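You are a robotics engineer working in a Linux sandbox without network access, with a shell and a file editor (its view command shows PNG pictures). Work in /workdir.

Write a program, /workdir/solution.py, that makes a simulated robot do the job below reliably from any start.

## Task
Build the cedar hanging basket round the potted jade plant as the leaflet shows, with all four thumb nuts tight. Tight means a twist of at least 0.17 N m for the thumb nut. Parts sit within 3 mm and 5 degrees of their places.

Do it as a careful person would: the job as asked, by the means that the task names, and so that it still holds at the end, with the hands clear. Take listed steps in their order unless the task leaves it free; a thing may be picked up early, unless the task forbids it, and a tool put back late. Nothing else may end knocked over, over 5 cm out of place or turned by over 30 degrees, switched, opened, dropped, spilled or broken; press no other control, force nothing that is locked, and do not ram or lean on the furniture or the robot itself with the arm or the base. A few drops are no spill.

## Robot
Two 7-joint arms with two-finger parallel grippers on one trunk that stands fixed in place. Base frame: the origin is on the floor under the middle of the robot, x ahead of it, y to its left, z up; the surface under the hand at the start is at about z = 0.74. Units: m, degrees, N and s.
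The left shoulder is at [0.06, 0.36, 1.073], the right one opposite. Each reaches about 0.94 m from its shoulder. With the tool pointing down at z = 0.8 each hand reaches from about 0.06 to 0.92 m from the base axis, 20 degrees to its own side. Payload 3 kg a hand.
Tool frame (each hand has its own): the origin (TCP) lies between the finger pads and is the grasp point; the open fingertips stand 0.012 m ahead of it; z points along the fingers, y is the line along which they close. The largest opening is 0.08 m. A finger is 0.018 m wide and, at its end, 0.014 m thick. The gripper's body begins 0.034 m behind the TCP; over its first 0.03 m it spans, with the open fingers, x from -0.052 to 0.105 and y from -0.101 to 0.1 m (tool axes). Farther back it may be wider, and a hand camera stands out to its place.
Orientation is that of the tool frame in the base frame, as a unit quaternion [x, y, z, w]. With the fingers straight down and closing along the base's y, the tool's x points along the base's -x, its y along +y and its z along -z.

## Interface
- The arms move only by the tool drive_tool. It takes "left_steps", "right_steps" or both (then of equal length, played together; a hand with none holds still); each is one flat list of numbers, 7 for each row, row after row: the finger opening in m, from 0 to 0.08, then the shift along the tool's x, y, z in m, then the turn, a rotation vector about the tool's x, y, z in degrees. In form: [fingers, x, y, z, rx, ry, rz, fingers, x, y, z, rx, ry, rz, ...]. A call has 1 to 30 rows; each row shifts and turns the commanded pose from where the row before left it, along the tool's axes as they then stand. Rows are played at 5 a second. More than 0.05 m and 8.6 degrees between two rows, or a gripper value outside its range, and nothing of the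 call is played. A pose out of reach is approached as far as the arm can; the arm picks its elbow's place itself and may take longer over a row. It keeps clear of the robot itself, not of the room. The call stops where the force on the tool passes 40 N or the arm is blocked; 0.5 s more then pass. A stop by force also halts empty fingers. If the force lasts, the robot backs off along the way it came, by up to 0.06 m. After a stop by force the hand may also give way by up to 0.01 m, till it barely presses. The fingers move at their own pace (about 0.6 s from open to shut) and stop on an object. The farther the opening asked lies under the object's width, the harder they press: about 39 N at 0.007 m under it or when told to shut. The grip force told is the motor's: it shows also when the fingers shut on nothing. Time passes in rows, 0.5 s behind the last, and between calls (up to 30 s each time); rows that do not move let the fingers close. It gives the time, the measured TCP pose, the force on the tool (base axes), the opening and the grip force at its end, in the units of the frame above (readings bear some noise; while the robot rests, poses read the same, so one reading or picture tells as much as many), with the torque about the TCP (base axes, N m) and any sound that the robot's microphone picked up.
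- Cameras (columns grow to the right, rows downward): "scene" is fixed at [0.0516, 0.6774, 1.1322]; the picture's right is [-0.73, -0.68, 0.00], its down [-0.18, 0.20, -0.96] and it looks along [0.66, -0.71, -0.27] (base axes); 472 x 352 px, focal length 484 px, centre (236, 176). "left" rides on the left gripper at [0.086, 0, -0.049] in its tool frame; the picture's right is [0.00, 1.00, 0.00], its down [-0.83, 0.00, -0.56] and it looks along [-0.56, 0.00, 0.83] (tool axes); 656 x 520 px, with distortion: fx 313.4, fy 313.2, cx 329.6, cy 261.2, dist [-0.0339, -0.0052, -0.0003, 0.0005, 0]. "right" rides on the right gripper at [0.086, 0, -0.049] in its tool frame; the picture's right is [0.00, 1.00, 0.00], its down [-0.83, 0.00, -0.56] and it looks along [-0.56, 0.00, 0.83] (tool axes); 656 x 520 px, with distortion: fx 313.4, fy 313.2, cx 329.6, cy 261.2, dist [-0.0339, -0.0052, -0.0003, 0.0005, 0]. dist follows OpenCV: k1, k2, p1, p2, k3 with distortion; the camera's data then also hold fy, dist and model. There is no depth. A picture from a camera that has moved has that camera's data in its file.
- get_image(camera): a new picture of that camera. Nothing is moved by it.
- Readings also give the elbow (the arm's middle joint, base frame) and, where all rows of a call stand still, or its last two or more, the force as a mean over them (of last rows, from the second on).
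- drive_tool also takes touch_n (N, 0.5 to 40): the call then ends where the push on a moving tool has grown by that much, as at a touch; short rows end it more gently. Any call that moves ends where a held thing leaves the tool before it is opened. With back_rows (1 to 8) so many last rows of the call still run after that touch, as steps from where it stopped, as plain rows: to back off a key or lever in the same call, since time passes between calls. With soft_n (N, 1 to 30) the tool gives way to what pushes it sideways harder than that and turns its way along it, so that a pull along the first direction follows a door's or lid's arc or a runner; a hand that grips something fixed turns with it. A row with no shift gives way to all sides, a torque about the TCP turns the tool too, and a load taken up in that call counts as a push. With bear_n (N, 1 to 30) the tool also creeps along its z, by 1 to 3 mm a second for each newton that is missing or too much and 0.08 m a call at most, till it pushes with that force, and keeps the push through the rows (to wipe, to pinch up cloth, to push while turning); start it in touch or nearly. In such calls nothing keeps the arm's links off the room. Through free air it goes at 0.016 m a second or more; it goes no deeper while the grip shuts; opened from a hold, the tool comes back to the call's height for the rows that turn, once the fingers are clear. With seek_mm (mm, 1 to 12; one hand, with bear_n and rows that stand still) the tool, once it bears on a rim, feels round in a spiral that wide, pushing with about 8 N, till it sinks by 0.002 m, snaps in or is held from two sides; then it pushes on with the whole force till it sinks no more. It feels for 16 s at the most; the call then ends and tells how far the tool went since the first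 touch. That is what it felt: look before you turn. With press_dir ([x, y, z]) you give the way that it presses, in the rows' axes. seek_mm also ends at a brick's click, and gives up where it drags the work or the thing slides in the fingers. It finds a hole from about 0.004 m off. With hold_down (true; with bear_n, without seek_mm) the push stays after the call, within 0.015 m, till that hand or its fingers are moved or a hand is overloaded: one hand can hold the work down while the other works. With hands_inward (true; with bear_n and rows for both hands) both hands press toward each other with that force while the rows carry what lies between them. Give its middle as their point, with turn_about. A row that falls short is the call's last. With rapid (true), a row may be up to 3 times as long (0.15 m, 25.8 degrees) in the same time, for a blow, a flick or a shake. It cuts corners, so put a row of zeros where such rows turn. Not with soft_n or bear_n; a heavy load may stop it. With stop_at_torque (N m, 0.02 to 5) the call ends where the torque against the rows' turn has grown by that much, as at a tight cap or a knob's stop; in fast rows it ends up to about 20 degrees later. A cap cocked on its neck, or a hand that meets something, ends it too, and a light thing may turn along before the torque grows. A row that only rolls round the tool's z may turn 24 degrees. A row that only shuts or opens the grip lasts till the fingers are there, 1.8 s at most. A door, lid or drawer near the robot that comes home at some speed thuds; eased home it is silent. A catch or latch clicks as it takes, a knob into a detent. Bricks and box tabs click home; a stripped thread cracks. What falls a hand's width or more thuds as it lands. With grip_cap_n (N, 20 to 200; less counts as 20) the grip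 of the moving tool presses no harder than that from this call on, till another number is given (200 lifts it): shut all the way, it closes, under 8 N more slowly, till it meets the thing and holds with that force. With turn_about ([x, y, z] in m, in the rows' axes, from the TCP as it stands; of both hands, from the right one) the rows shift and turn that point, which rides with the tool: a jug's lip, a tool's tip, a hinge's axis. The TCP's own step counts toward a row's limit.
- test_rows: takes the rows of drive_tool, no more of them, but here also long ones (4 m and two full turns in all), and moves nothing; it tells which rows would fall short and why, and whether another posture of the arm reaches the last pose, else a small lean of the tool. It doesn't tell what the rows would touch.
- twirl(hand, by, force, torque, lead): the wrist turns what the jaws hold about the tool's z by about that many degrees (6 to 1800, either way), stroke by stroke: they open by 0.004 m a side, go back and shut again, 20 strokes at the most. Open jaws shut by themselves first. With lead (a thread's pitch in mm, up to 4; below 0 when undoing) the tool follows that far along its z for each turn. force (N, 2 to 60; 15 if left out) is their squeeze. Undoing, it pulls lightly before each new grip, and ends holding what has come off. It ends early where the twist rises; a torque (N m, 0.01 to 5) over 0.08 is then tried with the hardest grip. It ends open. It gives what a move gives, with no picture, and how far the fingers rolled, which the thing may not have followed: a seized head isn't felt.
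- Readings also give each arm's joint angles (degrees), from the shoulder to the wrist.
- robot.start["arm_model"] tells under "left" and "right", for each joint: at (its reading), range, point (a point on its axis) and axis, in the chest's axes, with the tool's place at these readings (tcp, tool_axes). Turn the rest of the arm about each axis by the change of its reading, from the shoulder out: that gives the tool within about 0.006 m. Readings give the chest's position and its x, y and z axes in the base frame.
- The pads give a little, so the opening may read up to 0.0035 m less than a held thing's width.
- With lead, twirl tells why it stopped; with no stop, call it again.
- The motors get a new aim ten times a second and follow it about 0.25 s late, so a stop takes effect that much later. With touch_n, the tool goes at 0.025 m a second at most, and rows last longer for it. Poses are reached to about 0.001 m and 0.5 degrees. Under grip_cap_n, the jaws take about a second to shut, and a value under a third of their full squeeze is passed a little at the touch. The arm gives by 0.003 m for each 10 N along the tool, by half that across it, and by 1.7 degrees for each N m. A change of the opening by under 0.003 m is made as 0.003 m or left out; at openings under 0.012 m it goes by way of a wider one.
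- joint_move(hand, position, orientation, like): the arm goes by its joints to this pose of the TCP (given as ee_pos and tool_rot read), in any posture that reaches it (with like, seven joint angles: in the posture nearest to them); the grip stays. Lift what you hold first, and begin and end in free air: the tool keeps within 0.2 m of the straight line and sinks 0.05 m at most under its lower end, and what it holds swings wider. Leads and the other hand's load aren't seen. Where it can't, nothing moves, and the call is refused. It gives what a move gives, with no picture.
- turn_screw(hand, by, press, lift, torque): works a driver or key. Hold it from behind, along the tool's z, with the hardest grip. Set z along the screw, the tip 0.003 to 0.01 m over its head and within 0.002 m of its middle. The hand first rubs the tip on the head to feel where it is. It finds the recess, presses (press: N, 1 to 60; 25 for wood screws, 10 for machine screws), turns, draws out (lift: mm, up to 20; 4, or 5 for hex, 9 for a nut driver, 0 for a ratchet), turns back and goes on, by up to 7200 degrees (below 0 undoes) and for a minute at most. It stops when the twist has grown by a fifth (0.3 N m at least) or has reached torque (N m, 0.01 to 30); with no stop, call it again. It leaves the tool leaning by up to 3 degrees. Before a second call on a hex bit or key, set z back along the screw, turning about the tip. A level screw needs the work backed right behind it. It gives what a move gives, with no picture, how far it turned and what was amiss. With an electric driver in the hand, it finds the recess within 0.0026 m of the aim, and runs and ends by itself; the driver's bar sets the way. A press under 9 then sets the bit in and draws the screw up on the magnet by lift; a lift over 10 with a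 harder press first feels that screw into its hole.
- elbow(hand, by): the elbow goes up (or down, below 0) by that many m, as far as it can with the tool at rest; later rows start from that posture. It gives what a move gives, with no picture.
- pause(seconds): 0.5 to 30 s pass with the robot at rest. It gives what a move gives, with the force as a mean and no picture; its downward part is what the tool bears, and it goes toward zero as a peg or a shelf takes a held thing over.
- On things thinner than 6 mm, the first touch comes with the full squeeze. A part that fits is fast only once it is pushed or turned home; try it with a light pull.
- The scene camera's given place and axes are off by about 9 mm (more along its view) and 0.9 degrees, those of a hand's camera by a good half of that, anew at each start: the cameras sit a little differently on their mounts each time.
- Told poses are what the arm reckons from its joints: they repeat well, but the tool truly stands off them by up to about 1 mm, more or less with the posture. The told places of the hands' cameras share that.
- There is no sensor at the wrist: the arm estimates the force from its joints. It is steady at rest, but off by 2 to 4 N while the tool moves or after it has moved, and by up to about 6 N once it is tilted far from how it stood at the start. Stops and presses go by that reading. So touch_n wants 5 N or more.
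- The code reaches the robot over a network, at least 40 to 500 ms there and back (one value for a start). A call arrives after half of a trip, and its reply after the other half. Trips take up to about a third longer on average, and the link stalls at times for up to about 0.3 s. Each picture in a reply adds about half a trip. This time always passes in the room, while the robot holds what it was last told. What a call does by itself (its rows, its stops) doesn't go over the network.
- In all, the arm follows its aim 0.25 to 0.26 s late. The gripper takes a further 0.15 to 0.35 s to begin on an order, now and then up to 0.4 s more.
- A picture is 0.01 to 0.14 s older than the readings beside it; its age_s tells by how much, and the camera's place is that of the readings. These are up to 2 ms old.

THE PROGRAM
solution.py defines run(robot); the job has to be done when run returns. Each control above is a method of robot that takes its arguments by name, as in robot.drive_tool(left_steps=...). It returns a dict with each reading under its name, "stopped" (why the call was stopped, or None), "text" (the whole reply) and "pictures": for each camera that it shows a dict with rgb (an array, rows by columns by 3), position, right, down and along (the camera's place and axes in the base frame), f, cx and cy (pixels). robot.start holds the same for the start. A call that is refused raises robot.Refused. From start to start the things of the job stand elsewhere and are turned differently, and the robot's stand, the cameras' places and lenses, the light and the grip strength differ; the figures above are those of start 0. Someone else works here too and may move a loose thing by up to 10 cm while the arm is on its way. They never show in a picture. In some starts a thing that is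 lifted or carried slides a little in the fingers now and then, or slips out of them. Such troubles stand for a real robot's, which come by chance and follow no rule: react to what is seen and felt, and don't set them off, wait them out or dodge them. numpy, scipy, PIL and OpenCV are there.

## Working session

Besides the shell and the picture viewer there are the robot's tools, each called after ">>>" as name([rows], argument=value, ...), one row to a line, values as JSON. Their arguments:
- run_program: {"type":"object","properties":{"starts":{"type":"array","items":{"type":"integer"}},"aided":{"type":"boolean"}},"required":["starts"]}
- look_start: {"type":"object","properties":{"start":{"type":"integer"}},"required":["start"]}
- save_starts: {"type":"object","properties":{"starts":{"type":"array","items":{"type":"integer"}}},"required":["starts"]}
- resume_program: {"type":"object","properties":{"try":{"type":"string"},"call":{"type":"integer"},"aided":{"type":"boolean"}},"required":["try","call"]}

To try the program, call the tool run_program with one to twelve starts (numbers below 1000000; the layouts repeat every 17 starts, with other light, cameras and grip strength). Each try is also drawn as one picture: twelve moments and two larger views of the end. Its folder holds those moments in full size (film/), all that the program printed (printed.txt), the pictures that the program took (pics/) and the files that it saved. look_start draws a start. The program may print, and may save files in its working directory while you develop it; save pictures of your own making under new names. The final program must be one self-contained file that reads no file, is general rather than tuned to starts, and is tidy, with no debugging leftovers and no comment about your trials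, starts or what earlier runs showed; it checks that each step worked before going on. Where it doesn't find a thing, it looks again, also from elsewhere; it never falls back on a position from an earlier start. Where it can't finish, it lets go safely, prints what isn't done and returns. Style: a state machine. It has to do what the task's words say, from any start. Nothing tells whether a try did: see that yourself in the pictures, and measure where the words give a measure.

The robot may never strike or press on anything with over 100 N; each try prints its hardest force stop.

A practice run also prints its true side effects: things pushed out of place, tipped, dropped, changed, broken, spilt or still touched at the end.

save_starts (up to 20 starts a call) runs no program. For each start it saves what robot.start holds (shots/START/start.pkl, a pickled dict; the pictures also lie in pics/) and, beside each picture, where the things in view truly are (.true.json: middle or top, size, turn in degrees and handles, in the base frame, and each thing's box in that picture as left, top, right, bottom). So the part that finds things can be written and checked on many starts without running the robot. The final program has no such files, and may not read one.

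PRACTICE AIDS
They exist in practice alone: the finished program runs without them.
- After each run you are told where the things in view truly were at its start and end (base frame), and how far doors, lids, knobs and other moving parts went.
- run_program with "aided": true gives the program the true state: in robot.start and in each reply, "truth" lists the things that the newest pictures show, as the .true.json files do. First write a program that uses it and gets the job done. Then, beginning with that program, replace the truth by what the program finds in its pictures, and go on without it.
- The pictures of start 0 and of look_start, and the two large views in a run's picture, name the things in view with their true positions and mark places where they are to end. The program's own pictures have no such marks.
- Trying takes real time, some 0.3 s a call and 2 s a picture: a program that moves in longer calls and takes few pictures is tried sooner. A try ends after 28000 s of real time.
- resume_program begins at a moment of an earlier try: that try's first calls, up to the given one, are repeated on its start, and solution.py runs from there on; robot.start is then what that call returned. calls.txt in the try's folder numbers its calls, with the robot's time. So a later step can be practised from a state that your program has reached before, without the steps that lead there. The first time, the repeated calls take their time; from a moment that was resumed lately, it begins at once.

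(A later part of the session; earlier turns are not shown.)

```bash
cd /workdir; cat src/16_fit.py src/17_calib.py src/18_find.py
```

```text
# ---------------------------------------------------------------- fitting shapes to pictures

# How far a pose may give in a fit: m along and degrees about the base's axes.
ON_TABLE = (0.01, 0.01, 0, 0, 0, 6.0)
STANDING = (0.01, 0.01, 0.001, 0, 0, 6.0)
KNOWN = (0.003, 0.003, 0.001, 0, 0, 1.5)
SEATED = (0.002, 0.002, 0.002, 2.0, 2.0, 2.0)
ANYHOW = (0.01, 0.01, 0.01, 8.0, 8.0, 8.0)


def first_hits(eye, rays, things):
    """For each ray (of unit length) the depth and the material of the first thing that it meets."""
    depth, material = np.full(len(rays), np.inf), np.full(len(rays), "", "U8")
    for thing in things:
        offset = thing.middle - eye
        near = np.flatnonzero(offset @ offset - (rays @ offset) ** 2 < thing.shape.radius ** 2)
        if len(near):
            own_eye, own_rays = thing.pose.inverse()(eye), rays[near] @ thing.pose.R + 1e-12
            for part in thing.shape.solids:
                hit = part.depth(own_eye, own_rays)
                closer = hit < depth[near]
                depth[near[closer]], material[near[closer]] = hit[closer], part.material
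    return depth, material


class Edges:
    """The outline of a thing where a view can show it, and how far off it the picture's own edges lie."""

    def __init__(self, thing, view, scene, reach, material, pivot):
        eye, pose = view.camera.p, thing.pose
        parts = [part for part in thing.shape.marks if material in (None, part.material)]
        outlines = [part.outline(pose.inverse()(eye)) for part in parts]
        points, along, outward = (np.vstack(column) @ pose.R.T for column in zip(*outlines))
        points = points + pose.p
        material = np.repeat([part.material for part in parts], [len(outline[0]) for outline in outlines])
        pixels = view.project(points)
        slopes = (view.project(points + 1e-4 * np.eye(3)[:, None]) - pixels) / 1e-4
        normals = unit(np.einsum("ni,inj->nj", along, slopes))[:, ::-1] * [1, -1]
        normals *= np.where(np.einsum("ni,inj,nj->n", outward, slopes, normals) < 0, -1, 1)[:, None]
        distance = np.linalg.norm(points - eye, axis=1)
        light = np.where(np.isin(material, ("wood", "brass")), view.sample("red", (pixels - 2.5 * normals)[None])[0] / 110, 1)
        keep = np.flatnonzero((view.sample("open", pixels[None])[0] > 0.99) & (light > 0.28))
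        beside = pixels[keep] + np.where(np.isin(material[keep], ("hole", "soil")), 0, 2.0)[:, None] * normals[keep]
        depth, behind = first_hits(eye, unit(view.rays(beside)), [thing] + view.held + [t for t in scene if t is not thing])
        keep = keep[(depth > distance[keep] - 0.002) & (behind != material[keep])]
        self.material, self.pixels, self.normals = material[keep], pixels[keep], normals[keep]
        self.scale = view.focal[0] / distance[keep]
        slope = np.einsum("inj,nj->ni", slopes[:, keep], self.normals)
        self.jacobian = np.hstack([slope, np.cross(points[keep] - pivot, slope)])
        self.shift = np.full(len(keep), np.nan)
        for name in np.unique(self.material):
            rows = self.material == name
            spans, (chart, least) = np.clip(reach * self.scale[rows], 2.0, 30.0), CONTRASTS[name]
            least = least * np.clip(light[keep][rows], 0.45, 1)[:, None]
            self.shift[rows] = strongest_step(view, chart, least, self.pixels[rows], self.normals[rows], spans)


def strongest_step(view, name, least, pixels, normals, spans):
    """How far along each normal (pixels) a map steps down by at least `least`; NaN where it doesn't."""
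    steps = np.arange(-np.ceil(spans.max()) - 2, np.ceil(spans.max()) + 2.1, 0.5)
    line = pixels[:, None] + steps[:, None] * normals[:, None]
    drop = ndimage.correlate1d(view.sample(name, line) / least, [0.25, 0.4, 0.35, 0, -0.35, -0.4, -0.25], 1)
    shown = ndimage.minimum_filter1d(view.sample("open", line), 7, 1) > 0.99
    peak = shown & (drop > 1) & (drop >= ndimage.maximum_filter1d(drop, 3, 1)) & (np.abs(steps) <= spans[:, None])
    worth = np.where(peak, drop * np.exp(-(steps / spans[:, None]) ** 2), 0)
    best = np.clip(worth.argmax(1), 1, len(steps) - 2)
    before, top, after = (drop[np.arange(len(best)), best + k] for k in (-1, 0, 1))
    fine = 0.25 * (before - after) / np.minimum(before - 2 * top + after, -1e-6)
    return np.where(peak.any(1), steps[best] + fine, np.nan)


def fit(thing, views, scene=(), give=ON_TABLE, reaches=(0.006, 0.003, 0.0015), material=None, frame=None, riders=()):
    """Moves a thing's pose till its outline lies on the edges in the views; it gives along and about `frame`.

    Returns the share of the visible outline that found an edge, and the number of visible outline points.
    """
    frame = frame or Pose(thing.pose.p)
    give = np.kron(np.eye(2), frame.R) * np.r_[give[:3], np.radians(give[3:])]
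    give[:3] += np.cross(give[3:].T, thing.pose.p - frame.p).T
    moved, share, count = np.zeros(6), 0.0, 0
    for reach in reaches:
        edges = [Edges(part, view, scene, reach, material, thing.pose.p) for view in views for part in (thing, *riders)]
        shift, scale = (np.concatenate([getattr(e, name) for e in edges] + [[]]) for name in ("shift", "scale"))
        found, count = np.isfinite(shift), len(shift)
        if found.sum() < 6:
            return 0.0, count
        jacobian = np.vstack([e.jacobian for e in edges])[found] @ give
        shift, scale = shift[found], scale[found]
        step = np.zeros(6)
        for slack in np.geomspace(0.6, 0.15, 6):
            weight = 1 / (1 + ((jacobian @ step - shift) / np.maximum(0.6, slack * reach * scale)) ** 2)
            step = np.linalg.solve(jacobian.T * weight @ jacobian + np.eye(6), jacobian.T * weight @ shift - moved)
        thing.pose, moved = thing.pose.nudged(give @ step), moved + step
        share = np.sum(np.abs(jacobian @ step - shift) < np.maximum(1.2, 0.001 * scale)) / count
    return share, count


def best_views(thing, views, count=6):
    """The views that show most of a thing, and largest."""
    def worth(view):
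        points = thing.pose(thing.shape.cloud[::max(1, len(thing.shape.cloud) // 60)])
        return view.at("open", points).mean() ** 2 / np.linalg.norm(view.camera.p - thing.middle)
    return [view for view in sorted(views, key=worth, reverse=True)[:count] if worth(view) > 0.1]


# ---------------------------------------------------------------- calibrating a hand's camera on the holes in the parts

def measure_holes(view, guesses):
    """Middles of the level, round holes near these points, and whether there is one."""
    middles_, spokes = np.array(guesses, float).reshape(-1, 3), circle(UP, 24)
    radii = np.arange(0.0012, 0.0063, 0.0002)
    terms = np.c_[spokes[:, :2], np.ones(len(spokes))]
    for _ in range(4):
        pixels = view.project(middles_[:, None, None] + spokes[:, None] * radii[:, None]).reshape(-1, len(radii), 2)
        profile = view.sample("red", pixels).reshape(-1, len(spokes), len(radii))
        rise = np.maximum(np.diff(profile), 0) ** 3 + 1e-6
        rim = (rise * (radii[1:] - 0.0001)).sum(-1) / rise.sum(-1)
        solution = rim @ np.linalg.pinv(terms).T
        middles_[:, :2] += solution[:, :2]
    inner, outer = profile[..., 0], profile[..., -6]
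    shown = view.sample("open", pixels[:, -1].reshape(-1, len(spokes), 2)).min(1) > 0.99
    ringed = np.maximum(*(view.sample(name, pixels[:, -6].reshape(-1, len(spokes), 2)) for name in ("wood", "brass")))
    good = (shown & (ringed.mean(1) > 0.7) & (outer > 1.25 * inner + 8).all(1) & (np.abs(solution[:, 2] - 0.0035) < 0.001)
            & ((rim - solution @ terms.T).std(1) < 0.0003))
    return middles_, good


def holes_in(view, z):
    """Pixels of all the holes that a view shows at about the height z."""
    red = view.map("red")
    around = cv2.GaussianBlur(red, (0, 0), 4.5)
    dark = (around - cv2.GaussianBlur(red, (0, 0), 1.6)) / (around + 10)
    coloured = cv2.blur(np.maximum(view.map("wood"), view.map("brass")), (13, 13)) > 0.4
    rows, columns = np.nonzero((dark > 0.12) & (dark >= cv2.dilate(dark, np.ones((7, 7)))) & coloured)
    points = view.on_plane(np.c_[columns, rows], z)
    points = points[np.linalg.norm(points - view.camera.p, axis=1) < 0.55]
    points, good = measure_holes(view, points)
    return view.project(points[good])


def meet(eyes, rays, labels):
    """For each label, the point nearest to its rays."""
    across = np.eye(3) - rays[:, :, None] * rays[:, None]
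    normal, target = np.zeros((labels.max() + 1, 3, 3)), np.zeros((labels.max() + 1, 3, 1))
    np.add.at(normal, labels, across)
    np.add.at(target, labels, across @ eyes[..., None])
    return np.linalg.solve(normal + 1e-9 * np.eye(3), target)[..., 0]


def sight_lines(views, pixels):
    eyes = np.vstack([np.tile(view.camera.p, (len(own), 1)) for view, own in zip(views, pixels)])
    return eyes, unit(np.vstack([view.rays(own) for view, own in zip(views, pixels)]))


def rough_mount(lens, views, z):
    """Shifts the mount so that the holes of all views fall together. Returns their places, or None."""
    pixels = [holes_in(view, z) for view in views]
    owner = np.repeat(np.arange(len(views)), [len(own) for own in pixels])
    eyes, rays = sight_lines(views, pixels)
    points = eyes + rays * (z - eyes[:, 2:]) / rays[:, 2:]
    axes = np.array([view.tool.R for view in views])[owner]
    slopes = axes - (rays / rays[:, 2:])[:, :, None] * axes[:, 2:]
    a, b = np.nonzero((owner[:, None] < owner) & (np.linalg.norm(points[:, None] - points, axis=2) < 0.08))
    shifts = np.stack(np.meshgrid(*[np.arange(-0.03, 0.031, 0.003)] * 3), -1).reshape(-1, 3)
    votes = [np.exp(-((points[a] - points[b] + (slopes[a] - slopes[b]) @ shift) ** 2).sum(1) / 0.005 ** 2).sum()
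             for shift in shifts]
    shift = shifts[np.argmax(votes)]
    points = points + slopes @ shift
    places = []
    while len(points):
        near = np.linalg.norm(points[:, None] - points, axis=2) < 0.008
        group = near[near.sum(1).argmax()]
        if group.sum() >= 3:
            places.append(points[group].mean(0))
        points = points[~group]
    if len(places) < 5:
        return None
    lens.mount = lens.mount.shifted(shift)
    return np.array(places)


def calibrate(lens, views, level):
    """Finds the camera's true mount. Returns the height of the table, or None if the views don't suffice."""
    lens.balance_on(views)
    for view in views:
        view.maps.clear()
    told = lens.mount
    places = rough_mount(lens, views, level + SLAT_SIDE - 0.001)
    if places is None:
        return None
    for _ in range(3):
        measured = [measure_holes(view, places) for view in views]
        seen = np.array([good for _, good in measured])
        seen &= seen.sum(0) >= 3
        if seen.any(0).sum() < 5:
            lens.mount = told
            return None
        pixels = [view.project(points[good]) for view, (points, _), good in zip(views, measured, seen)]
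        labels, start = np.nonzero(seen)[1], lens.mount

        def misses(twist):
            lens.mount = start.nudged(twist)
            eyes, rays = sight_lines(views, pixels)
            return (np.cross(unit(meet(eyes, rays, labels)[labels] - eyes), rays) * views[0].focal[0]).ravel()

        miss = misses(least_squares(misses, np.zeros(6), x_scale=0.001, loss="cauchy", f_scale=0.2).x)
        places = meet(*sight_lines(views, pixels), labels)[np.unique(labels)]
    if np.percentile(np.abs(miss), 80) > 0.5:
        lens.mount = told
        return None
    heights = np.sort(places[:, 2])
    return float(np.median(heights[heights > np.percentile(heights, 75) - 0.002])) - SLAT_SIDE


# ---------------------------------------------------------------- finding things in a set of views

CELL = 0.0025
NEAREST = 0.35                        # nothing is put down nearer to the robot than this
LEAFLET_LEAN = 0.45                   # the leaflet leans back by at least this much for each metre of height
GRID = np.stack(np.meshgrid(np.arange(0.24, 1.06, CELL), np.arange(-0.72, 0.56, CELL), indexing="ij"), -1)


def stencil(shape, axes, heights=(-1, 1), growth=0.0):
    """A grid mask of what a turned shape fills between two heights, round its origin."""
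    half = int((np.abs(shape.cloud[:, :2]).max() * 1.5 + growth) / CELL) + 2
    mask = np.zeros((2 * half + 1,) * 2, np.uint8)
    for part in shape.solids:
        points = part.surface() @ axes.T
        points = points[(points[:, 2] >= heights[0]) & (points[:, 2] <= heights[1])]
        if len(points):
            cv2.fillConvexPoly(mask, cv2.convexHull(np.rint(points[:, 1::-1] / CELL + half).astype(np.int32)), 1)
    return grown(mask, growth)


def grown(mask, by):
    size = 2 * int(round(abs(by) / CELL)) + 1
    operation = cv2.dilate if by > 0 else cv2.erode
    return operation(mask.astype(np.uint8), cv2.getStructuringElement(cv2.MORPH_ELLIPSE, (size, size))) > 0


def footprint(things, growth):
    mask = np.zeros(GRID.shape[:2], np.uint8)
    for thing in things:
        cells = np.rint((thing.cloud[:, :2] - GRID[0, 0]) / CELL).astype(np.int32)
        cv2.fillConvexPoly(mask, cv2.convexHull(cells[:, ::-1].copy()), 1)
    return grown(mask, growth)


def is_new(part, scene):
    """Whether a part is not just one of its kind over again."""
    own = footprint([part], 0)
    like = [other for other in scene if other.shape is part.shape and abs(other.pose.p[2] - part.pose.p[2]) < 0.015]
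    return (own & footprint(like, 0)).sum() < 0.4 * own.sum()


def leaf_yaw(offsets, weights):
    """The plant's yaw, from how green it is at some offsets from its trunk: the leaves spread along its y axis."""
    return np.degrees(np.angle((weights * (offsets[..., 0] + 1j * offsets[..., 1]) ** 2).sum())) / 2 - 90


Trial = namedtuple("Trial", "share pose")


class Finder:
    """Lays the views over each other on level planes, and finds the things where they agree."""

    def __init__(self, views, level):
        self.views, self.level = views, level

    def counts(self, height, *names):
        """For each cell of a plane, how many views show each of these materials there."""
        points = np.dstack([GRID[::2, ::2], np.full(GRID[::2, ::2].shape[:2], self.level + height)])
        fine = np.indices(GRID.shape[:2], np.float32)[::-1] / 2
        sums = np.zeros((len(names),) + GRID.shape[:2], np.float32)
        for view in self.views:
            near = np.linalg.norm(points - view.camera.p, axis=2, keepdims=True) < 0.62
            coarse = np.dstack([view.project(points), near]).astype(np.float32)
            pixels = cv2.remap(coarse, *fine, cv2.INTER_LINEAR, borderMode=cv2.BORDER_REPLICATE)
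            shown = view.sample("open", pixels) * pixels[..., 2]
            sums += [shown * view.sample(name, pixels) for name in names]
        return sums

    def evidence(self, height, name):
        """Near one where views see the material and none sees the table."""
        hits, misses = self.counts(height, name, "table")
        return hits / (hits + 3 * misses + 0.7)

    def candidates(self, layers, shape, yaws, least, apart, count):
        """Level poses at which the shape's slices, each given as (map, heights), fit best."""
        best, best_yaw = np.full(GRID.shape[:2], -1.0, np.float32), np.zeros(GRID.shape[:2])
        for yaw in yaws:
            score = 0
            for values, heights in layers:
                inside = stencil(shape, spin("z", yaw), heights)
                border = grown(inside, 0.0075) & ~grown(inside, 0.0025)
                kernel = inside / inside.sum() - 0.6 * border / border.sum()
                score = score + cv2.filter2D(values, -1, kernel.astype(np.float32)) / len(layers)
            best_yaw[score > best] = yaw
            best = np.maximum(best, score)
        poses = []
        while len(poses) < count and best.max() > least:
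            cell = np.unravel_index(best.argmax(), best.shape)
            poses.append(flat_pose(*GRID[cell], self.level - shape.low[2], best_yaw[cell]))
            best[np.linalg.norm(GRID - GRID[cell], axis=2) < apart] = -1
        return poses

    def tried(self, thing, pose, scene, give=ON_TABLE):
        """How well a thing fits from this pose on, and the pose that it comes to."""
        before, thing.pose = thing.pose, pose
        share, count = fit(thing, best_views(thing, self.views), scene, give, (0.008, 0.004, 0.002), riders=thing.slats(scene))
        fitted, thing.pose = thing.pose, before
        return Trial(share if count > 12 else 0.0, fitted)

    def place(self, thing, poses, scene, least):
        """Gives a thing the best pose that fits from these on. False if none does."""
        best = max([self.tried(thing, pose, scene) for pose in poses] + [Trial(0.0, None)], key=lambda trial: trial.share)
        if best.share > least:
            thing.pose = best.pose
        return best.share > least

    def recognise(self, part, scene, least=0.5):
        """Fits a loose part where it is thought to be; if it fits poorly there, in the other ways that it might lie."""
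        best = self.tried(part, part.pose, scene, ON_TABLE if abs(part.cloud[:, 2].min() - self.level) < 0.003 else ANYHOW)
        if best.share < 0.88:
            others = [self.tried(part, pose, scene) for pose in ways_to_lie(part.shape, part.pose, self.level)]
            best = max([best] + others, key=lambda trial: trial.share + 0.08 * (trial is best) + 0.04 * (trial.pose.tilt < 1))
        if best.share < 0.75 and part.shape is not NUT:
            leaning = self.tried(part, best.pose, scene, ANYHOW)
            best = leaning if leaning.share > best.share + 0.15 else best
        if best.share > least:
            part.pose = best.pose
        return best.share > least

    def floor(self, floor, scene):
        """Finds the floor, with the slats that are on it, anywhere on the table."""
        slats = [Block("wood", slat.place.p, np.abs(slat.place.R) @ (SLAT.high - SLAT.low)) for slat in floor.slats(scene)]
        top = max([RAIL_TOP] + [slat.middle[2] + SLAT_SIDE / 2 for slat in slats])
        layers = [(self.evidence(top - 0.002, "wood"), (top - 0.012, top + 0.001)),
                  (self.evidence(top - 0.024, "wood"), (top - 0.032, top - 0.012))]
        poses = self.candidates(layers, Shape("stack", FLOOR.solids + slats), np.arange(0, 180, 4.0), 0.1, 0.04, 3)
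        yaw = floor.pose.yaw
        poses = [flat_pose(*pose.p, yaw + wrap(pose.yaw + turn - yaw, 180)) for pose in poses for turn in (0, 90)]
        return self.place(floor, poses, scene, 0.5)

    def plants(self, scene):
        layers = [(self.evidence(z, "green"), (z - 0.012, z + 0.012)) for z in (0.025, 0.055)]
        plant = Thing(PLANT, Pose(UP))
        if self.place(plant, self.candidates(layers, PLANT, [0.0], 0.15, 0.04, 4), scene, 0.5):
            offsets = GRID - plant.pose.p[:2]
            weight = sum(self.evidence(z, "green") ** 4 for z in (0.115, 0.13, 0.145))
            weight *= np.linalg.norm(offsets, axis=2) < 0.06
            plant.pose = Pose(plant.pose.p, spin("z", leaf_yaw(offsets, weight)))
            yield plant

    def hangers(self, scene):
        layers = []
        for z in (0.002, 0.025, 0.05):
            hits, seen = self.counts(z, "wire", "open")
            layers.append((hits / (seen + 1.5), (z - 0.006, z + 0.006)))
        hanger = Thing(HANGER, Pose(UP))
        if self.place(hanger, self.candidates(layers, HANGER, np.arange(0, 90, 2.0), 0.01, 0.02, 5), scene, 0.45):
            turned = [hanger.pose @ flat_pose(0, 0, 0, yaw) for yaw in (0, 90)]
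            loop = np.array([part.a for part in HANGER.solids if part.material == "loop"])
            hanger.pose = max(turned, key=lambda pose: sum(view.at("wire", pose(loop)).sum() for view in self.views))
            yield hanger

    def several(self, shape, evidence, yaws, scene):
        for pose in self.candidates([(evidence, (-1, 1))], shape, yaws, 0.2, 0.012, 6 * KIT[shape]):
            part = Thing(shape, pose)
            if is_new(part, scene) and self.recognise(part, scene, 0.6) and is_new(part, scene):
                yield part

    def slats(self, scene):
        wood = self.evidence(SLAT_SIDE - 0.001, "wood") * ~footprint([t for t in scene if t.shape is FLOOR], 0.004)
        yield from self.several(SLAT, wood, np.arange(0, 180, 2.0), scene)

    def nuts(self, scene):
        yield from self.several(NUT, self.evidence(0.012, "brass"), [0.0], scene)

    def kit(self, known):
        """All parts that the views show. Those known from before are first looked for where they were."""
        floor = next((thing for thing in known if thing.shape is FLOOR), Thing(FLOOR, Pose(UP)))
        if not (known and self.place(floor, [floor.pose], known, 0.5) or self.floor(floor, known)):
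            return []
        things = [floor] + [thing for thing in known if thing.base is floor]
        for part in known:
            if part.loose and self.recognise(part, known) and is_new(part, things):
                things.append(part)
        for shape, search in ((PLANT, self.plants), (HANGER, self.hangers), (SLAT, self.slats), (NUT, self.nuts)):
            for part in islice(search(things), KIT[shape] - sum(thing.shape is shape for thing in things)):
                things.append(part)
        return things

    def surroundings(self, things):
        """The cells of the table that are free for the job, and points on the walls of all that is not part of it."""
        table, white, seen = self.counts(0.0, "table", "white", "open")
        own = footprint(things, 0.008)
        leaflet = grown(grown(grown((white > 0.45 * seen + 0.2) & ~own, -0.0075), 0.0575), -0.05)
        other = grown(grown((table < 0.25 * seen + 0.3) & ~own & ~grown(leaflet, 0.03), -0.015), 0.015)
        for z in (0.1, 0.15, 0.2, 0.25):
            green, seen = self.counts(z, "green", "open")
            leaves = (green > 0.75 * seen) & (seen > 2.5) & ~footprint([t for t in things if t.shape is PLANT], 0.05)
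            other |= grown(grown(leaves, -0.005), 0.005)
        points = []
        for mask, lean in ((leaflet, LEAFLET_LEAN), (other, 0.0)):
            wall = GRID[::3, ::3][(mask & ~grown(mask, -0.0075) & (GRID[..., 0] > NEAREST))[::3, ::3]]
            points += [np.c_[wall + (lean * z, 0), np.full(len(wall), self.level + z)] for z in np.arange(0.005, 0.28, 0.01)]
        return ~leaflet & ~other & (GRID[..., 0] > NEAREST), np.vstack(points)
```

```bash
cd /workdir; cat src/20_arm.py src/22_room.py src/24_grips.py
```

```text
# ---------------------------------------------------------------- arms

class Trouble(Exception):
    """A step did not work; the state machine looks again and retries."""


class Surprise(Trouble):
    """A part lies otherwise than was thought; it has been measured, and the step is planned anew."""


Posture = namedtuple("Posture", "spare elbow bend roll wrist")
ELBOW_BACK = 0.05                     # the elbows stay out of the space behind the robot, which no camera shows


class Chain:
    """Reach and wrist range of one arm, from the model that the robot tells; the other hand rests at `neighbour`."""

    def __init__(self, model, chest, neighbour):
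        self.neighbour = neighbour
        points = chest(np.array(model["point"], float))
        axes = unit(np.array(model["axis"], float)) @ chest.R.T
        tool = chest @ Pose(model["tcp"], np.array(model["tool_axes"], float).T)
        self.shoulder = points[1]
        self.upper = np.linalg.norm(points[3] - points[1])
        self.fore = np.linalg.norm(points[5] - points[3])
        self.kink = np.arccos(abs(axes[4] @ unit(points[5] - points[3])))
        wrist = tool.inverse()(points[5])
        self.length, self.crank = -wrist[2], np.linalg.norm(wrist[:2])
        self.sense = np.sign(axes[6] @ tool.R[:, 2])
        self.zero = model["at"][6] + self.sense * bearing(wrist)
        self.bend_range, self.roll_range = np.array(model["range"][5:], float)

    def posture(self, pose):
        """With the elbow up: spare reach, how far ahead the elbow is, the last two joints' angles, the wrist's frame."""
        z = pose.R[:, 2]
        flange = pose.p - self.length * z
        left = heading(bearing(flange - self.shoulder) + 90)
        outward = unit(cross(z, left))
        wrist = flange - self.crank * outward
        span = np.linalg.norm(wrist - self.shoulder)
        line = (wrist - self.shoulder) / span
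        dip = np.arccos(min((span ** 2 + self.fore ** 2 - self.upper ** 2) / (2 * span * self.fore), 1))
        from_elbow, forearm = (np.cos(angle) * line + np.sin(angle) * cross(left, line) for angle in (dip, dip + self.kink))
        hinge = cross(z, outward) * np.sign(self.shoulder[1])
        back = unit(forearm @ hinge * hinge - forearm)
        middle = self.roll_range.mean()
        return Posture(spare=min(self.upper + self.fore - span, span - 0.2),
                       elbow=(wrist - self.fore * from_elbow - self.shoulder) @ cross(left, UP),
                       bend=np.degrees(np.arctan2(forearm @ outward, forearm @ z)),
                       roll=middle + wrap(self.zero - self.sense * bearing(-outward @ pose.R) - middle),
                       wrist=Pose(wrist, np.stack([back, cross(hinge, back), hinge], 1)))

    def reaches(self, pose, spare=0.012, play=12.0):
        posture = self.posture(pose)
        return (min(posture.spare, posture.elbow + ELBOW_BACK) >= spare and posture.bend >= self.bend_range[0] + play
                and self.roll_range[0] + play <= posture.roll <= self.roll_range[1] - play
                and all(np.hypot(*(p - self.neighbour)[:2]) > 0.26 + spare for p in (pose.p, posture.wrist.p)))

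    def within(self, pose, spare=0.008):
        """The pose itself, or drawn toward the shoulder if it lies too far out."""
        inward = at_height(self.shoulder - pose.p, 0)
        for _ in range(4 * (inward @ inward > 0.25)):
            lack = spare - self.posture(pose).spare
            if lack <= 0:
                break
            pose = pose.shifted((lack + 0.001) * unit(inward))
        return pose

    def path(self, a, b, step=0.04, turn=8.0):
        """Poses from a to b: as straight as the reach allows, and turning the way round that the wrist allows."""
        swing = b.R @ a.R.T
        yaw = np.degrees(np.arctan2(swing[1, 0] - swing[0, 1], swing[0, 0] + swing[1, 1]))
        wanted = (wrap(bearing(b.p - self.shoulder) - bearing(a.p - self.shoulder))
                  - self.sense * (self.posture(b).roll - self.posture(a).roll))
        if a.gap(b)[1] > 20:
            yaw = wanted + wrap(yaw - wanted)
        lean = rotvec(spin("z", -yaw) @ swing)
        angle = np.hypot(yaw, np.degrees(np.linalg.norm(lean)))
        n = int(max(1, np.ceil(np.linalg.norm(b.p - a.p) / step), np.ceil(angle / turn)))
        way = [Pose(a.p + (b.p - a.p) * t, spin("z", yaw * t) @ rotation(lean * t) @ a.R) for t in np.arange(1, n) / n]
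        poses = [a]
        for pose in [self.within(pose) for pose in way] + [b]:
            last, parts = poses[-1], int(np.linalg.norm(pose.p - poses[-1].p) / (step + 0.005)) + 1
            poses += [last.nudged(last.twist_to(pose) * (i + 1) / parts) for i in range(parts)]
        return poses[1:]


class Arm:
    """One arm: its readings, its commanded pose, its gripper and its camera."""

    def __init__(self, robot, name):
        self.robot, self.name = robot, name
        self.side = 1.0 if name == "left" else -1.0
        start = robot.start
        chest = Pose(start["chest position"], np.array(start["chest axes"], float).T)
        self.parking = Pose([0.54, 0.5 * self.side, 1.14], DOWN)
        self.chain = Chain(start["arm_model"][name], chest, self.parking.p * (1, -1, 1))
        self.read(start)
        self.aim = self.pose
        self.opening = min(self.width, OPEN)
        self.lens = Lens(start["pictures"][name], self.pose)
        self.load = None

    def read(self, reply):
        own = self.name + "_"
        self.pose = Pose(reply[own + "ee_pos"], Rotation.from_quat(reply[own + "tool_rot"]).as_matrix())
        self.force = np.array(reply[own + "contact_force"], float)
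        self.torque = np.array(reply[own + "torque"], float)
        self.width = reply[own + "grip_width"]
        self.elbow = np.array(reply[own + "elbow"], float)
        self.stopped = reply["stopped"]

    def play(self, script, **options):
        """Plays a row for each pose or new opening of the fingers. Returns False if the robot stopped on the way."""
        for first in range(0, len(script), 30):
            rows, last = [], self.aim
            for entry in script[first:first + 30]:
                pose, self.opening = (entry, self.opening) if isinstance(entry, Pose) else (last, entry)
                step = last.inverse() @ pose
                shift, turn = np.round(step.p, 4), np.round(np.degrees(rotvec(step.R)), 2)
                rows += [self.opening, *shift, *turn]
                last = last @ Pose(shift, rotation(np.radians(turn)))
            self.read(self.robot.drive_tool(**{self.name + "_steps": [float(v) for v in rows]}, **options))
            self.aim = self.pose if self.stopped else last
            if self.stopped:
                return False
        return True

    def move(self, *goals, step=0.04, turn=8.0, rest=0, **options):
        """Moves straight from goal to goal, with a still row at each corner and `rest` of them at the end."""
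        poses, last = [], self.aim
        for goal in goals:
            if last.gap(goal)[0] > 1e-4 or last.gap(goal)[1] > 0.02:
                poses += poses[-1:] + self.chain.path(last, goal, step, turn)
            last = goal
        return self.play(poses + [last] * rest, **options)

    def go(self, *goals, **options):
        """Moves through free air and comes to rest."""
        if not self.move(*goals, rest=3, **options):
            raise Trouble("the %s hand was stopped: %s" % (self.name, self.stopped))
        self.aim = self.pose
        if self.pose.gap(goals[-1])[0] > 0.012:
            raise Trouble("the %s hand fell short" % self.name)

    def raise_elbow(self):
        """The elbow wanders sideways as the arm moves about; this sets it upright again."""
        shoulder = self.chain.shoulder
        if abs((self.elbow - shoulder) @ heading(bearing(self.chain.posture(self.pose).wrist.p - shoulder) + 90)) > 0.04:
            self.read(self.robot.elbow(hand=self.name, by=0.2))

    def jaws(self, opening):
        self.play([opening] * 2)

    def look(self):
        picture = self.robot.get_image(camera=self.name)["pictures"][self.name]
        view = View(picture, self.pose, self.width, self.lens)
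        self.pose = view.tool
        return view


# ---------------------------------------------------------------- room for the hand

class Hull:
    """Boxes (low and high corner), or the upright cylinders in them, that want a margin of free room."""

    def __init__(self, boxes, margin, rounded=False):
        low, high = np.moveaxis(np.array(boxes, float), 1, 0)
        self.middles, self.halves, self.rounded = (low + high) / 2, (high - low) / 2 + margin, rounded
        self.corners = (self.middles + self.halves * (2 * np.array(list(np.ndindex(2, 2, 2)))[:, None] - 1)).reshape(-1, 3)
        self.middle = (self.corners.min(0) + self.corners.max(0)) / 2
        self.radius = np.linalg.norm(self.corners - self.middle, axis=1).max()

    def gaps(self, points):
        offsets = np.abs(np.ascontiguousarray(points.T)[:, None] - self.middles.T[..., None])
        if self.rounded:
            offsets[:2] = np.sqrt(offsets[0] ** 2 + offsets[1] ** 2)
        return (offsets - self.halves.T[..., None]).max(0).min(0)


# In the tool's frame: the gripper's body, the box and the camera on it, and the last two links.
PALM = Hull([((-0.021, -0.102, -0.075), (0.021, 0.102, -0.034)), ((-0.033, -0.102, -0.105), (0.033, 0.102, -0.075)),
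             ((-0.053, -0.018, -0.079), (-0.02, 0.018, -0.045)), ((0.02, -0.012, -0.105), (0.05, 0.012, -0.083)),
             ((0.05, -0.012, -0.095), (0.075, 0.012, -0.07)), ((0.071, -0.016, -0.09), (0.113, 0.016, -0.059)),
             ((0.08, -0.016, -0.06), (0.103, 0.016, -0.05))], 0.003)
FLANGE = Hull([((-0.044, -0.044, -0.265), (0.044, 0.044, -0.105)), ((-0.088, -0.088, -0.155), (0.088, 0.088, -0.113)),
               ((-0.056, -0.056, -0.265), (0.056, 0.056, -0.155))], 0.005, rounded=True)
# In the wrist's frame: x toward the elbow, z along the wrist's hinge toward the robot's middle.
WRIST = Hull([((-0.055, -0.055, -0.045), (0.055, 0.055, 0.13))], 0.01, rounded=True)
FOREARM = Hull([((0, -0.055, 0.03), (0.12, 0.055, 0.13)), ((0.12, -0.055, -0.055), (0.22, 0.055, 0.1)),
                ((0.22, -0.06, -0.06), (0.39, 0.06, 0.06))], 0.01)


@lru_cache(64)
def fingers(opening):
    return Hull(finger_boxes(opening), 0.001)


def hand_hulls(tool, opening):
    """The frames and hulls of a hand at a tool pose."""
    return [(tool, fingers(opening)), (tool, PALM), (tool, FLANGE)]


def link_hulls(arm, tool):
    wrist = arm.chain.posture(tool).wrist
    return [(wrist, WRIST), (wrist, FOREARM)]


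def arm_hulls(arm, tool, opening):
    return hand_hulls(tool, opening) + link_hulls(arm, tool)


def approach_hulls(arm, tool, opening):
    """The arm at a tool pose, and the hand on its way down there."""
    return arm_hulls(arm, tool, opening) + [hull for z in (0.02, 0.05) for hull in hand_hulls(tool.raised(z), opening)]


def thing_hull(shape, pose, margin=0.0):
    """A thing's box, with a margin at its sides."""
    return [(pose, Hull([(shape.low - (margin, margin, -0.004), shape.high + (margin, margin, 0))], 0.0))]


class Room:
    """The points of some things and of the fixed surroundings, above a table."""
    SIGHT = 0.03

    def __init__(self, things, fixed, level):
        clouds = [thing.cloud for thing in things] + [fixed]
        self.things, self.level = things, level
        self.points = np.vstack(clouds)
        self.columns, self.squares = self.points.T.copy(), (self.points ** 2).sum(1)
        self.owners = np.repeat(np.arange(len(clouds)), [len(cloud) for cloud in clouds])

    def gaps(self, hulls):
        """The gap from the hulls to each thing, then to the fixed surroundings, then to the table."""
        gaps = np.full(len(self.things) + 2, self.SIGHT)
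        for frame, hull in hulls:
            middle = frame(hull.middle)
            near = np.flatnonzero(self.squares - 2 * middle @ self.columns < (hull.radius + self.SIGHT) ** 2 - middle @ middle)
            if len(near):
                np.minimum.at(gaps, self.owners[near], hull.gaps((self.points[near] - frame.p) @ frame.R))
            gaps[-1] = min(gaps[-1], frame(hull.corners)[:, 2].min() - self.level)
        return gaps

    def clear(self, hulls, margin=0.0):
        gaps = self.gaps(hulls)
        return gaps[:-1].min() > margin and gaps[-1] > 0

    def in_the_way(self, hulls, margin=0.0):
        """The loose things that the hulls meet; None if they meet what can't be moved."""
        gaps = self.gaps(hulls)
        met = [thing for thing, gap in zip(self.things, gaps) if gap <= margin]
        return met if gaps[-2] > margin and gaps[-1] > 0 and all(thing.loose for thing in met) else None


# ---------------------------------------------------------------- seats and ways to take hold

HOVER = 0.06                          # the hand looks from this far above a grip
NUT_PITCHES = (-10, -20, -26)         # at a nut the hand leans away from the hanger by one of these
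NUT_WIDTH, NUT_OPENING = 0.0245, 0.035
THREAD_LENGTH = 0.006                 # a nut drops onto its rod till it stands this far above its seat


def slat_seat(layer, side):
    turn = spin("z", 90 * (layer % 2))
    return Pose(turn @ (0, side * ROD_OFFSET, RAIL_TOP + (layer + 0.5) * SLAT_SIDE), turn)


# Where the parts belong in the floor's frame, in the leaflet's order.
SEATS = {SLAT: [slat_seat(layer, side) for layer in range(3) for side in (-1, 1)],
         PLANT: [Pose(BOARD_TOP * UP)],
         HANGER: [Pose(STACK_TOP * UP)],
         NUT: [Pose(corner + (STACK_TOP + EYE_THICKNESS + NUT_HEIGHT / 2) * UP) for corner in CORNERS]}


class Use(Enum):
    BUILD = "held so that it can be built in"
    CARRY = "held so that it can be put elsewhere"
    SLIDE = "gripped and slid over the table"
    RAKE = "drawn nearer by the fingertips behind it"


# The tool's pose in the thing's frame, the opening on the way there, the width once shut, and a cost.
Grip = namedtuple("Grip", "use pose opening width cost")


def slat_grips():
    for yaw, pitch, along, opening in product((0, 180), (15, 0, 30), (0, 0.03, -0.03, 0.06, -0.06, -0.08), (0.032, 0.025)):
        use = Use.BUILD if pitch == 15 and along == 0 else Use.CARRY
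        pose = Pose((along - 0.004) * heading(yaw) + 0.0065 * UP, tool_axes(yaw, pitch))
        yield Grip(use, pose, opening, SLAT_SIDE, 3 * abs(along) + abs(pitch - 15) / 150 - 10 * opening)
    for yaw, pitch, along in product((90, 270), (35, -30, 45), (0, 0.03, -0.03, 0.055, -0.055, 0.08, -0.08)):
        axes = tool_axes(yaw + 180 * (pitch < 0), pitch)
        edge = np.array([along, 0, SLAT_SIDE / 2]) - SLAT_SIDE / 2 * heading(yaw)
        pose = Pose(edge + axes @ (0.0115 * np.sign(pitch), 0, -0.004), axes)
        yield Grip(Use.RAKE, pose, float(np.clip(0.16 - 2 * abs(along), 0.0, 0.06)), None, 6 * abs(along))


def nut_grip(yaw, pitch):
    use = Use.BUILD if pitch in NUT_PITCHES else Use.CARRY
    return Grip(use, Pose(0.009 * UP, tool_axes(yaw, pitch)), NUT_OPENING, NUT_WIDTH, abs(pitch) / 100)


def nut_grips():
    return [nut_grip(yaw, pitch) for yaw, pitch in product(range(0, 360, 20), NUT_PITCHES + (20,))]


def plant_grips():
    for yaw, pitch in product((90, 270), (0, 12)):
        yield Grip(Use.BUILD, Pose(0.129 * UP, tool_axes(yaw, pitch)), 0.04, 0.0165, pitch / 50)


def hanger_grips():
    for yaw, pitch in product((0, 180), (0, 12, 24)):
        axes = tool_axes(yaw, pitch)
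        yield Grip(Use.BUILD, Pose(0.2245 * UP - 0.009 * axes[:, 2], axes), 0.03, 0.0046, pitch / 100)
    for yaw, pitch in product(range(0, 360, 15), (50, 60)):
        yield Grip(Use.CARRY, Pose(0.195 * UP, tool_axes(yaw, pitch)), 0.06, 0.026, pitch / 100)


def bar_grips(bar):
    """Grips for sliding the basket by one of its rails or slats, given by its pose in the floor's frame."""
    for yaw, along, pitch in product((0, 180), (0, 0.03, 0.045, -0.045), (0, 15)):
        pose = bar @ Pose(along * heading(yaw) + 0.0105 * UP, tool_axes(yaw, pitch))
        yield Grip(Use.SLIDE, pose, 0.032, SLAT_SIDE, abs(along) + pitch / 100)


def fitting(shape, grips):
    """Those grips in which the hand clears the thing itself."""
    room = Room([], shape.cloud, shape.low[2])
    return [grip for grip in grips if room.clear(hand_hulls(grip.pose, grip.opening))]


GRIPS = {shape: fitting(shape, grips()) for shape, grips in
         ((SLAT, slat_grips), (NUT, nut_grips), (PLANT, plant_grips), (HANGER, hanger_grips))}
RAILS = [flat_pose(side * ROD_OFFSET, 0, RAIL_TOP - SLAT_SIDE / 2, 90) for side in (-1, 1)]


# A part with the axes `before` is taken, and swung about the fingers' closing line till it has the axes `after`.
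# A swing that does not help it upright only takes it to a better place.
Swing = namedtuple("Swing", "before grip after helps")


def make_swing(before, point, yaw, pitches, opening, width):
    """The TCP is at `point` from the part's origin, in the base's axes, and the hand's pitch goes from one value to another."""
    start, end = (tool_axes(yaw, pitch) for pitch in pitches)
    grip = Grip(Use.CARRY, Pose(before.T @ point, before.T @ start), opening, width, 0.0)
    return Swing(before, grip, end @ start.T @ before, pitches[0] != pitches[1])


def slat_swings():
    """A slat on its side is stood on end, taken by its other two faces and laid down."""
    for (start, end), yaw in product(((45, -45), (30, -60), (-15, 75)), (0, 180)):
        point = 0.085 * heading(yaw) + 0.0068 * UP
        on_side, flat = (make_swing(axes, point, yaw + 180 * (start < 0), (start, end), 0.036, SLAT_SIDE)
                         for axes in (spin("x", 90), np.eye(3)))
        yield on_side
        yield Swing(flat.after, flat.grip._replace(opening=0.045), flat.before, True)
    for yaw in (0, 180):
        yield make_swing(spin("x", 90), 0.0065 * UP, yaw, (15, 15), 0.03, SLAT_SIDE)


def nut_swings():
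    """A nut on its side is swung till it falls upright; one upside down, till it falls on its side."""
    swings = []
    for tilt, turn in [(tilt, 0) for tilt in NUT_TILTS] + [(180, turn) for turn in range(0, 180, 30)]:
        pose = lying(NUT, spin("y", tilt) @ spin("z", turn), np.zeros(3), 0.0)
        point = pose(0.007 * UP * (1 if tilt < 180 else -1))
        point = at_height(point, max(point[2], 0.0168)) - pose.p
        for yaw, pitches in product((0, 180), product((45, 20, 0, -30), repeat=2)):
            swing = make_swing(pose.R, point, yaw, pitches, NUT_OPENING, NUT_WIDTH)
            rest = Pose(point, swing.after).tilt
            if rest < (26 if tilt < 180 else 110) or pitches[0] == pitches[1]:
                swings.append((not swing.helps, rest if swing.helps else abs(pitches[0]), swing))
    return [swing for *_, swing in sorted(swings, key=lambda entry: entry[:2])]


SWINGS = {SLAT: list(slat_swings()), NUT: nut_swings()}
```

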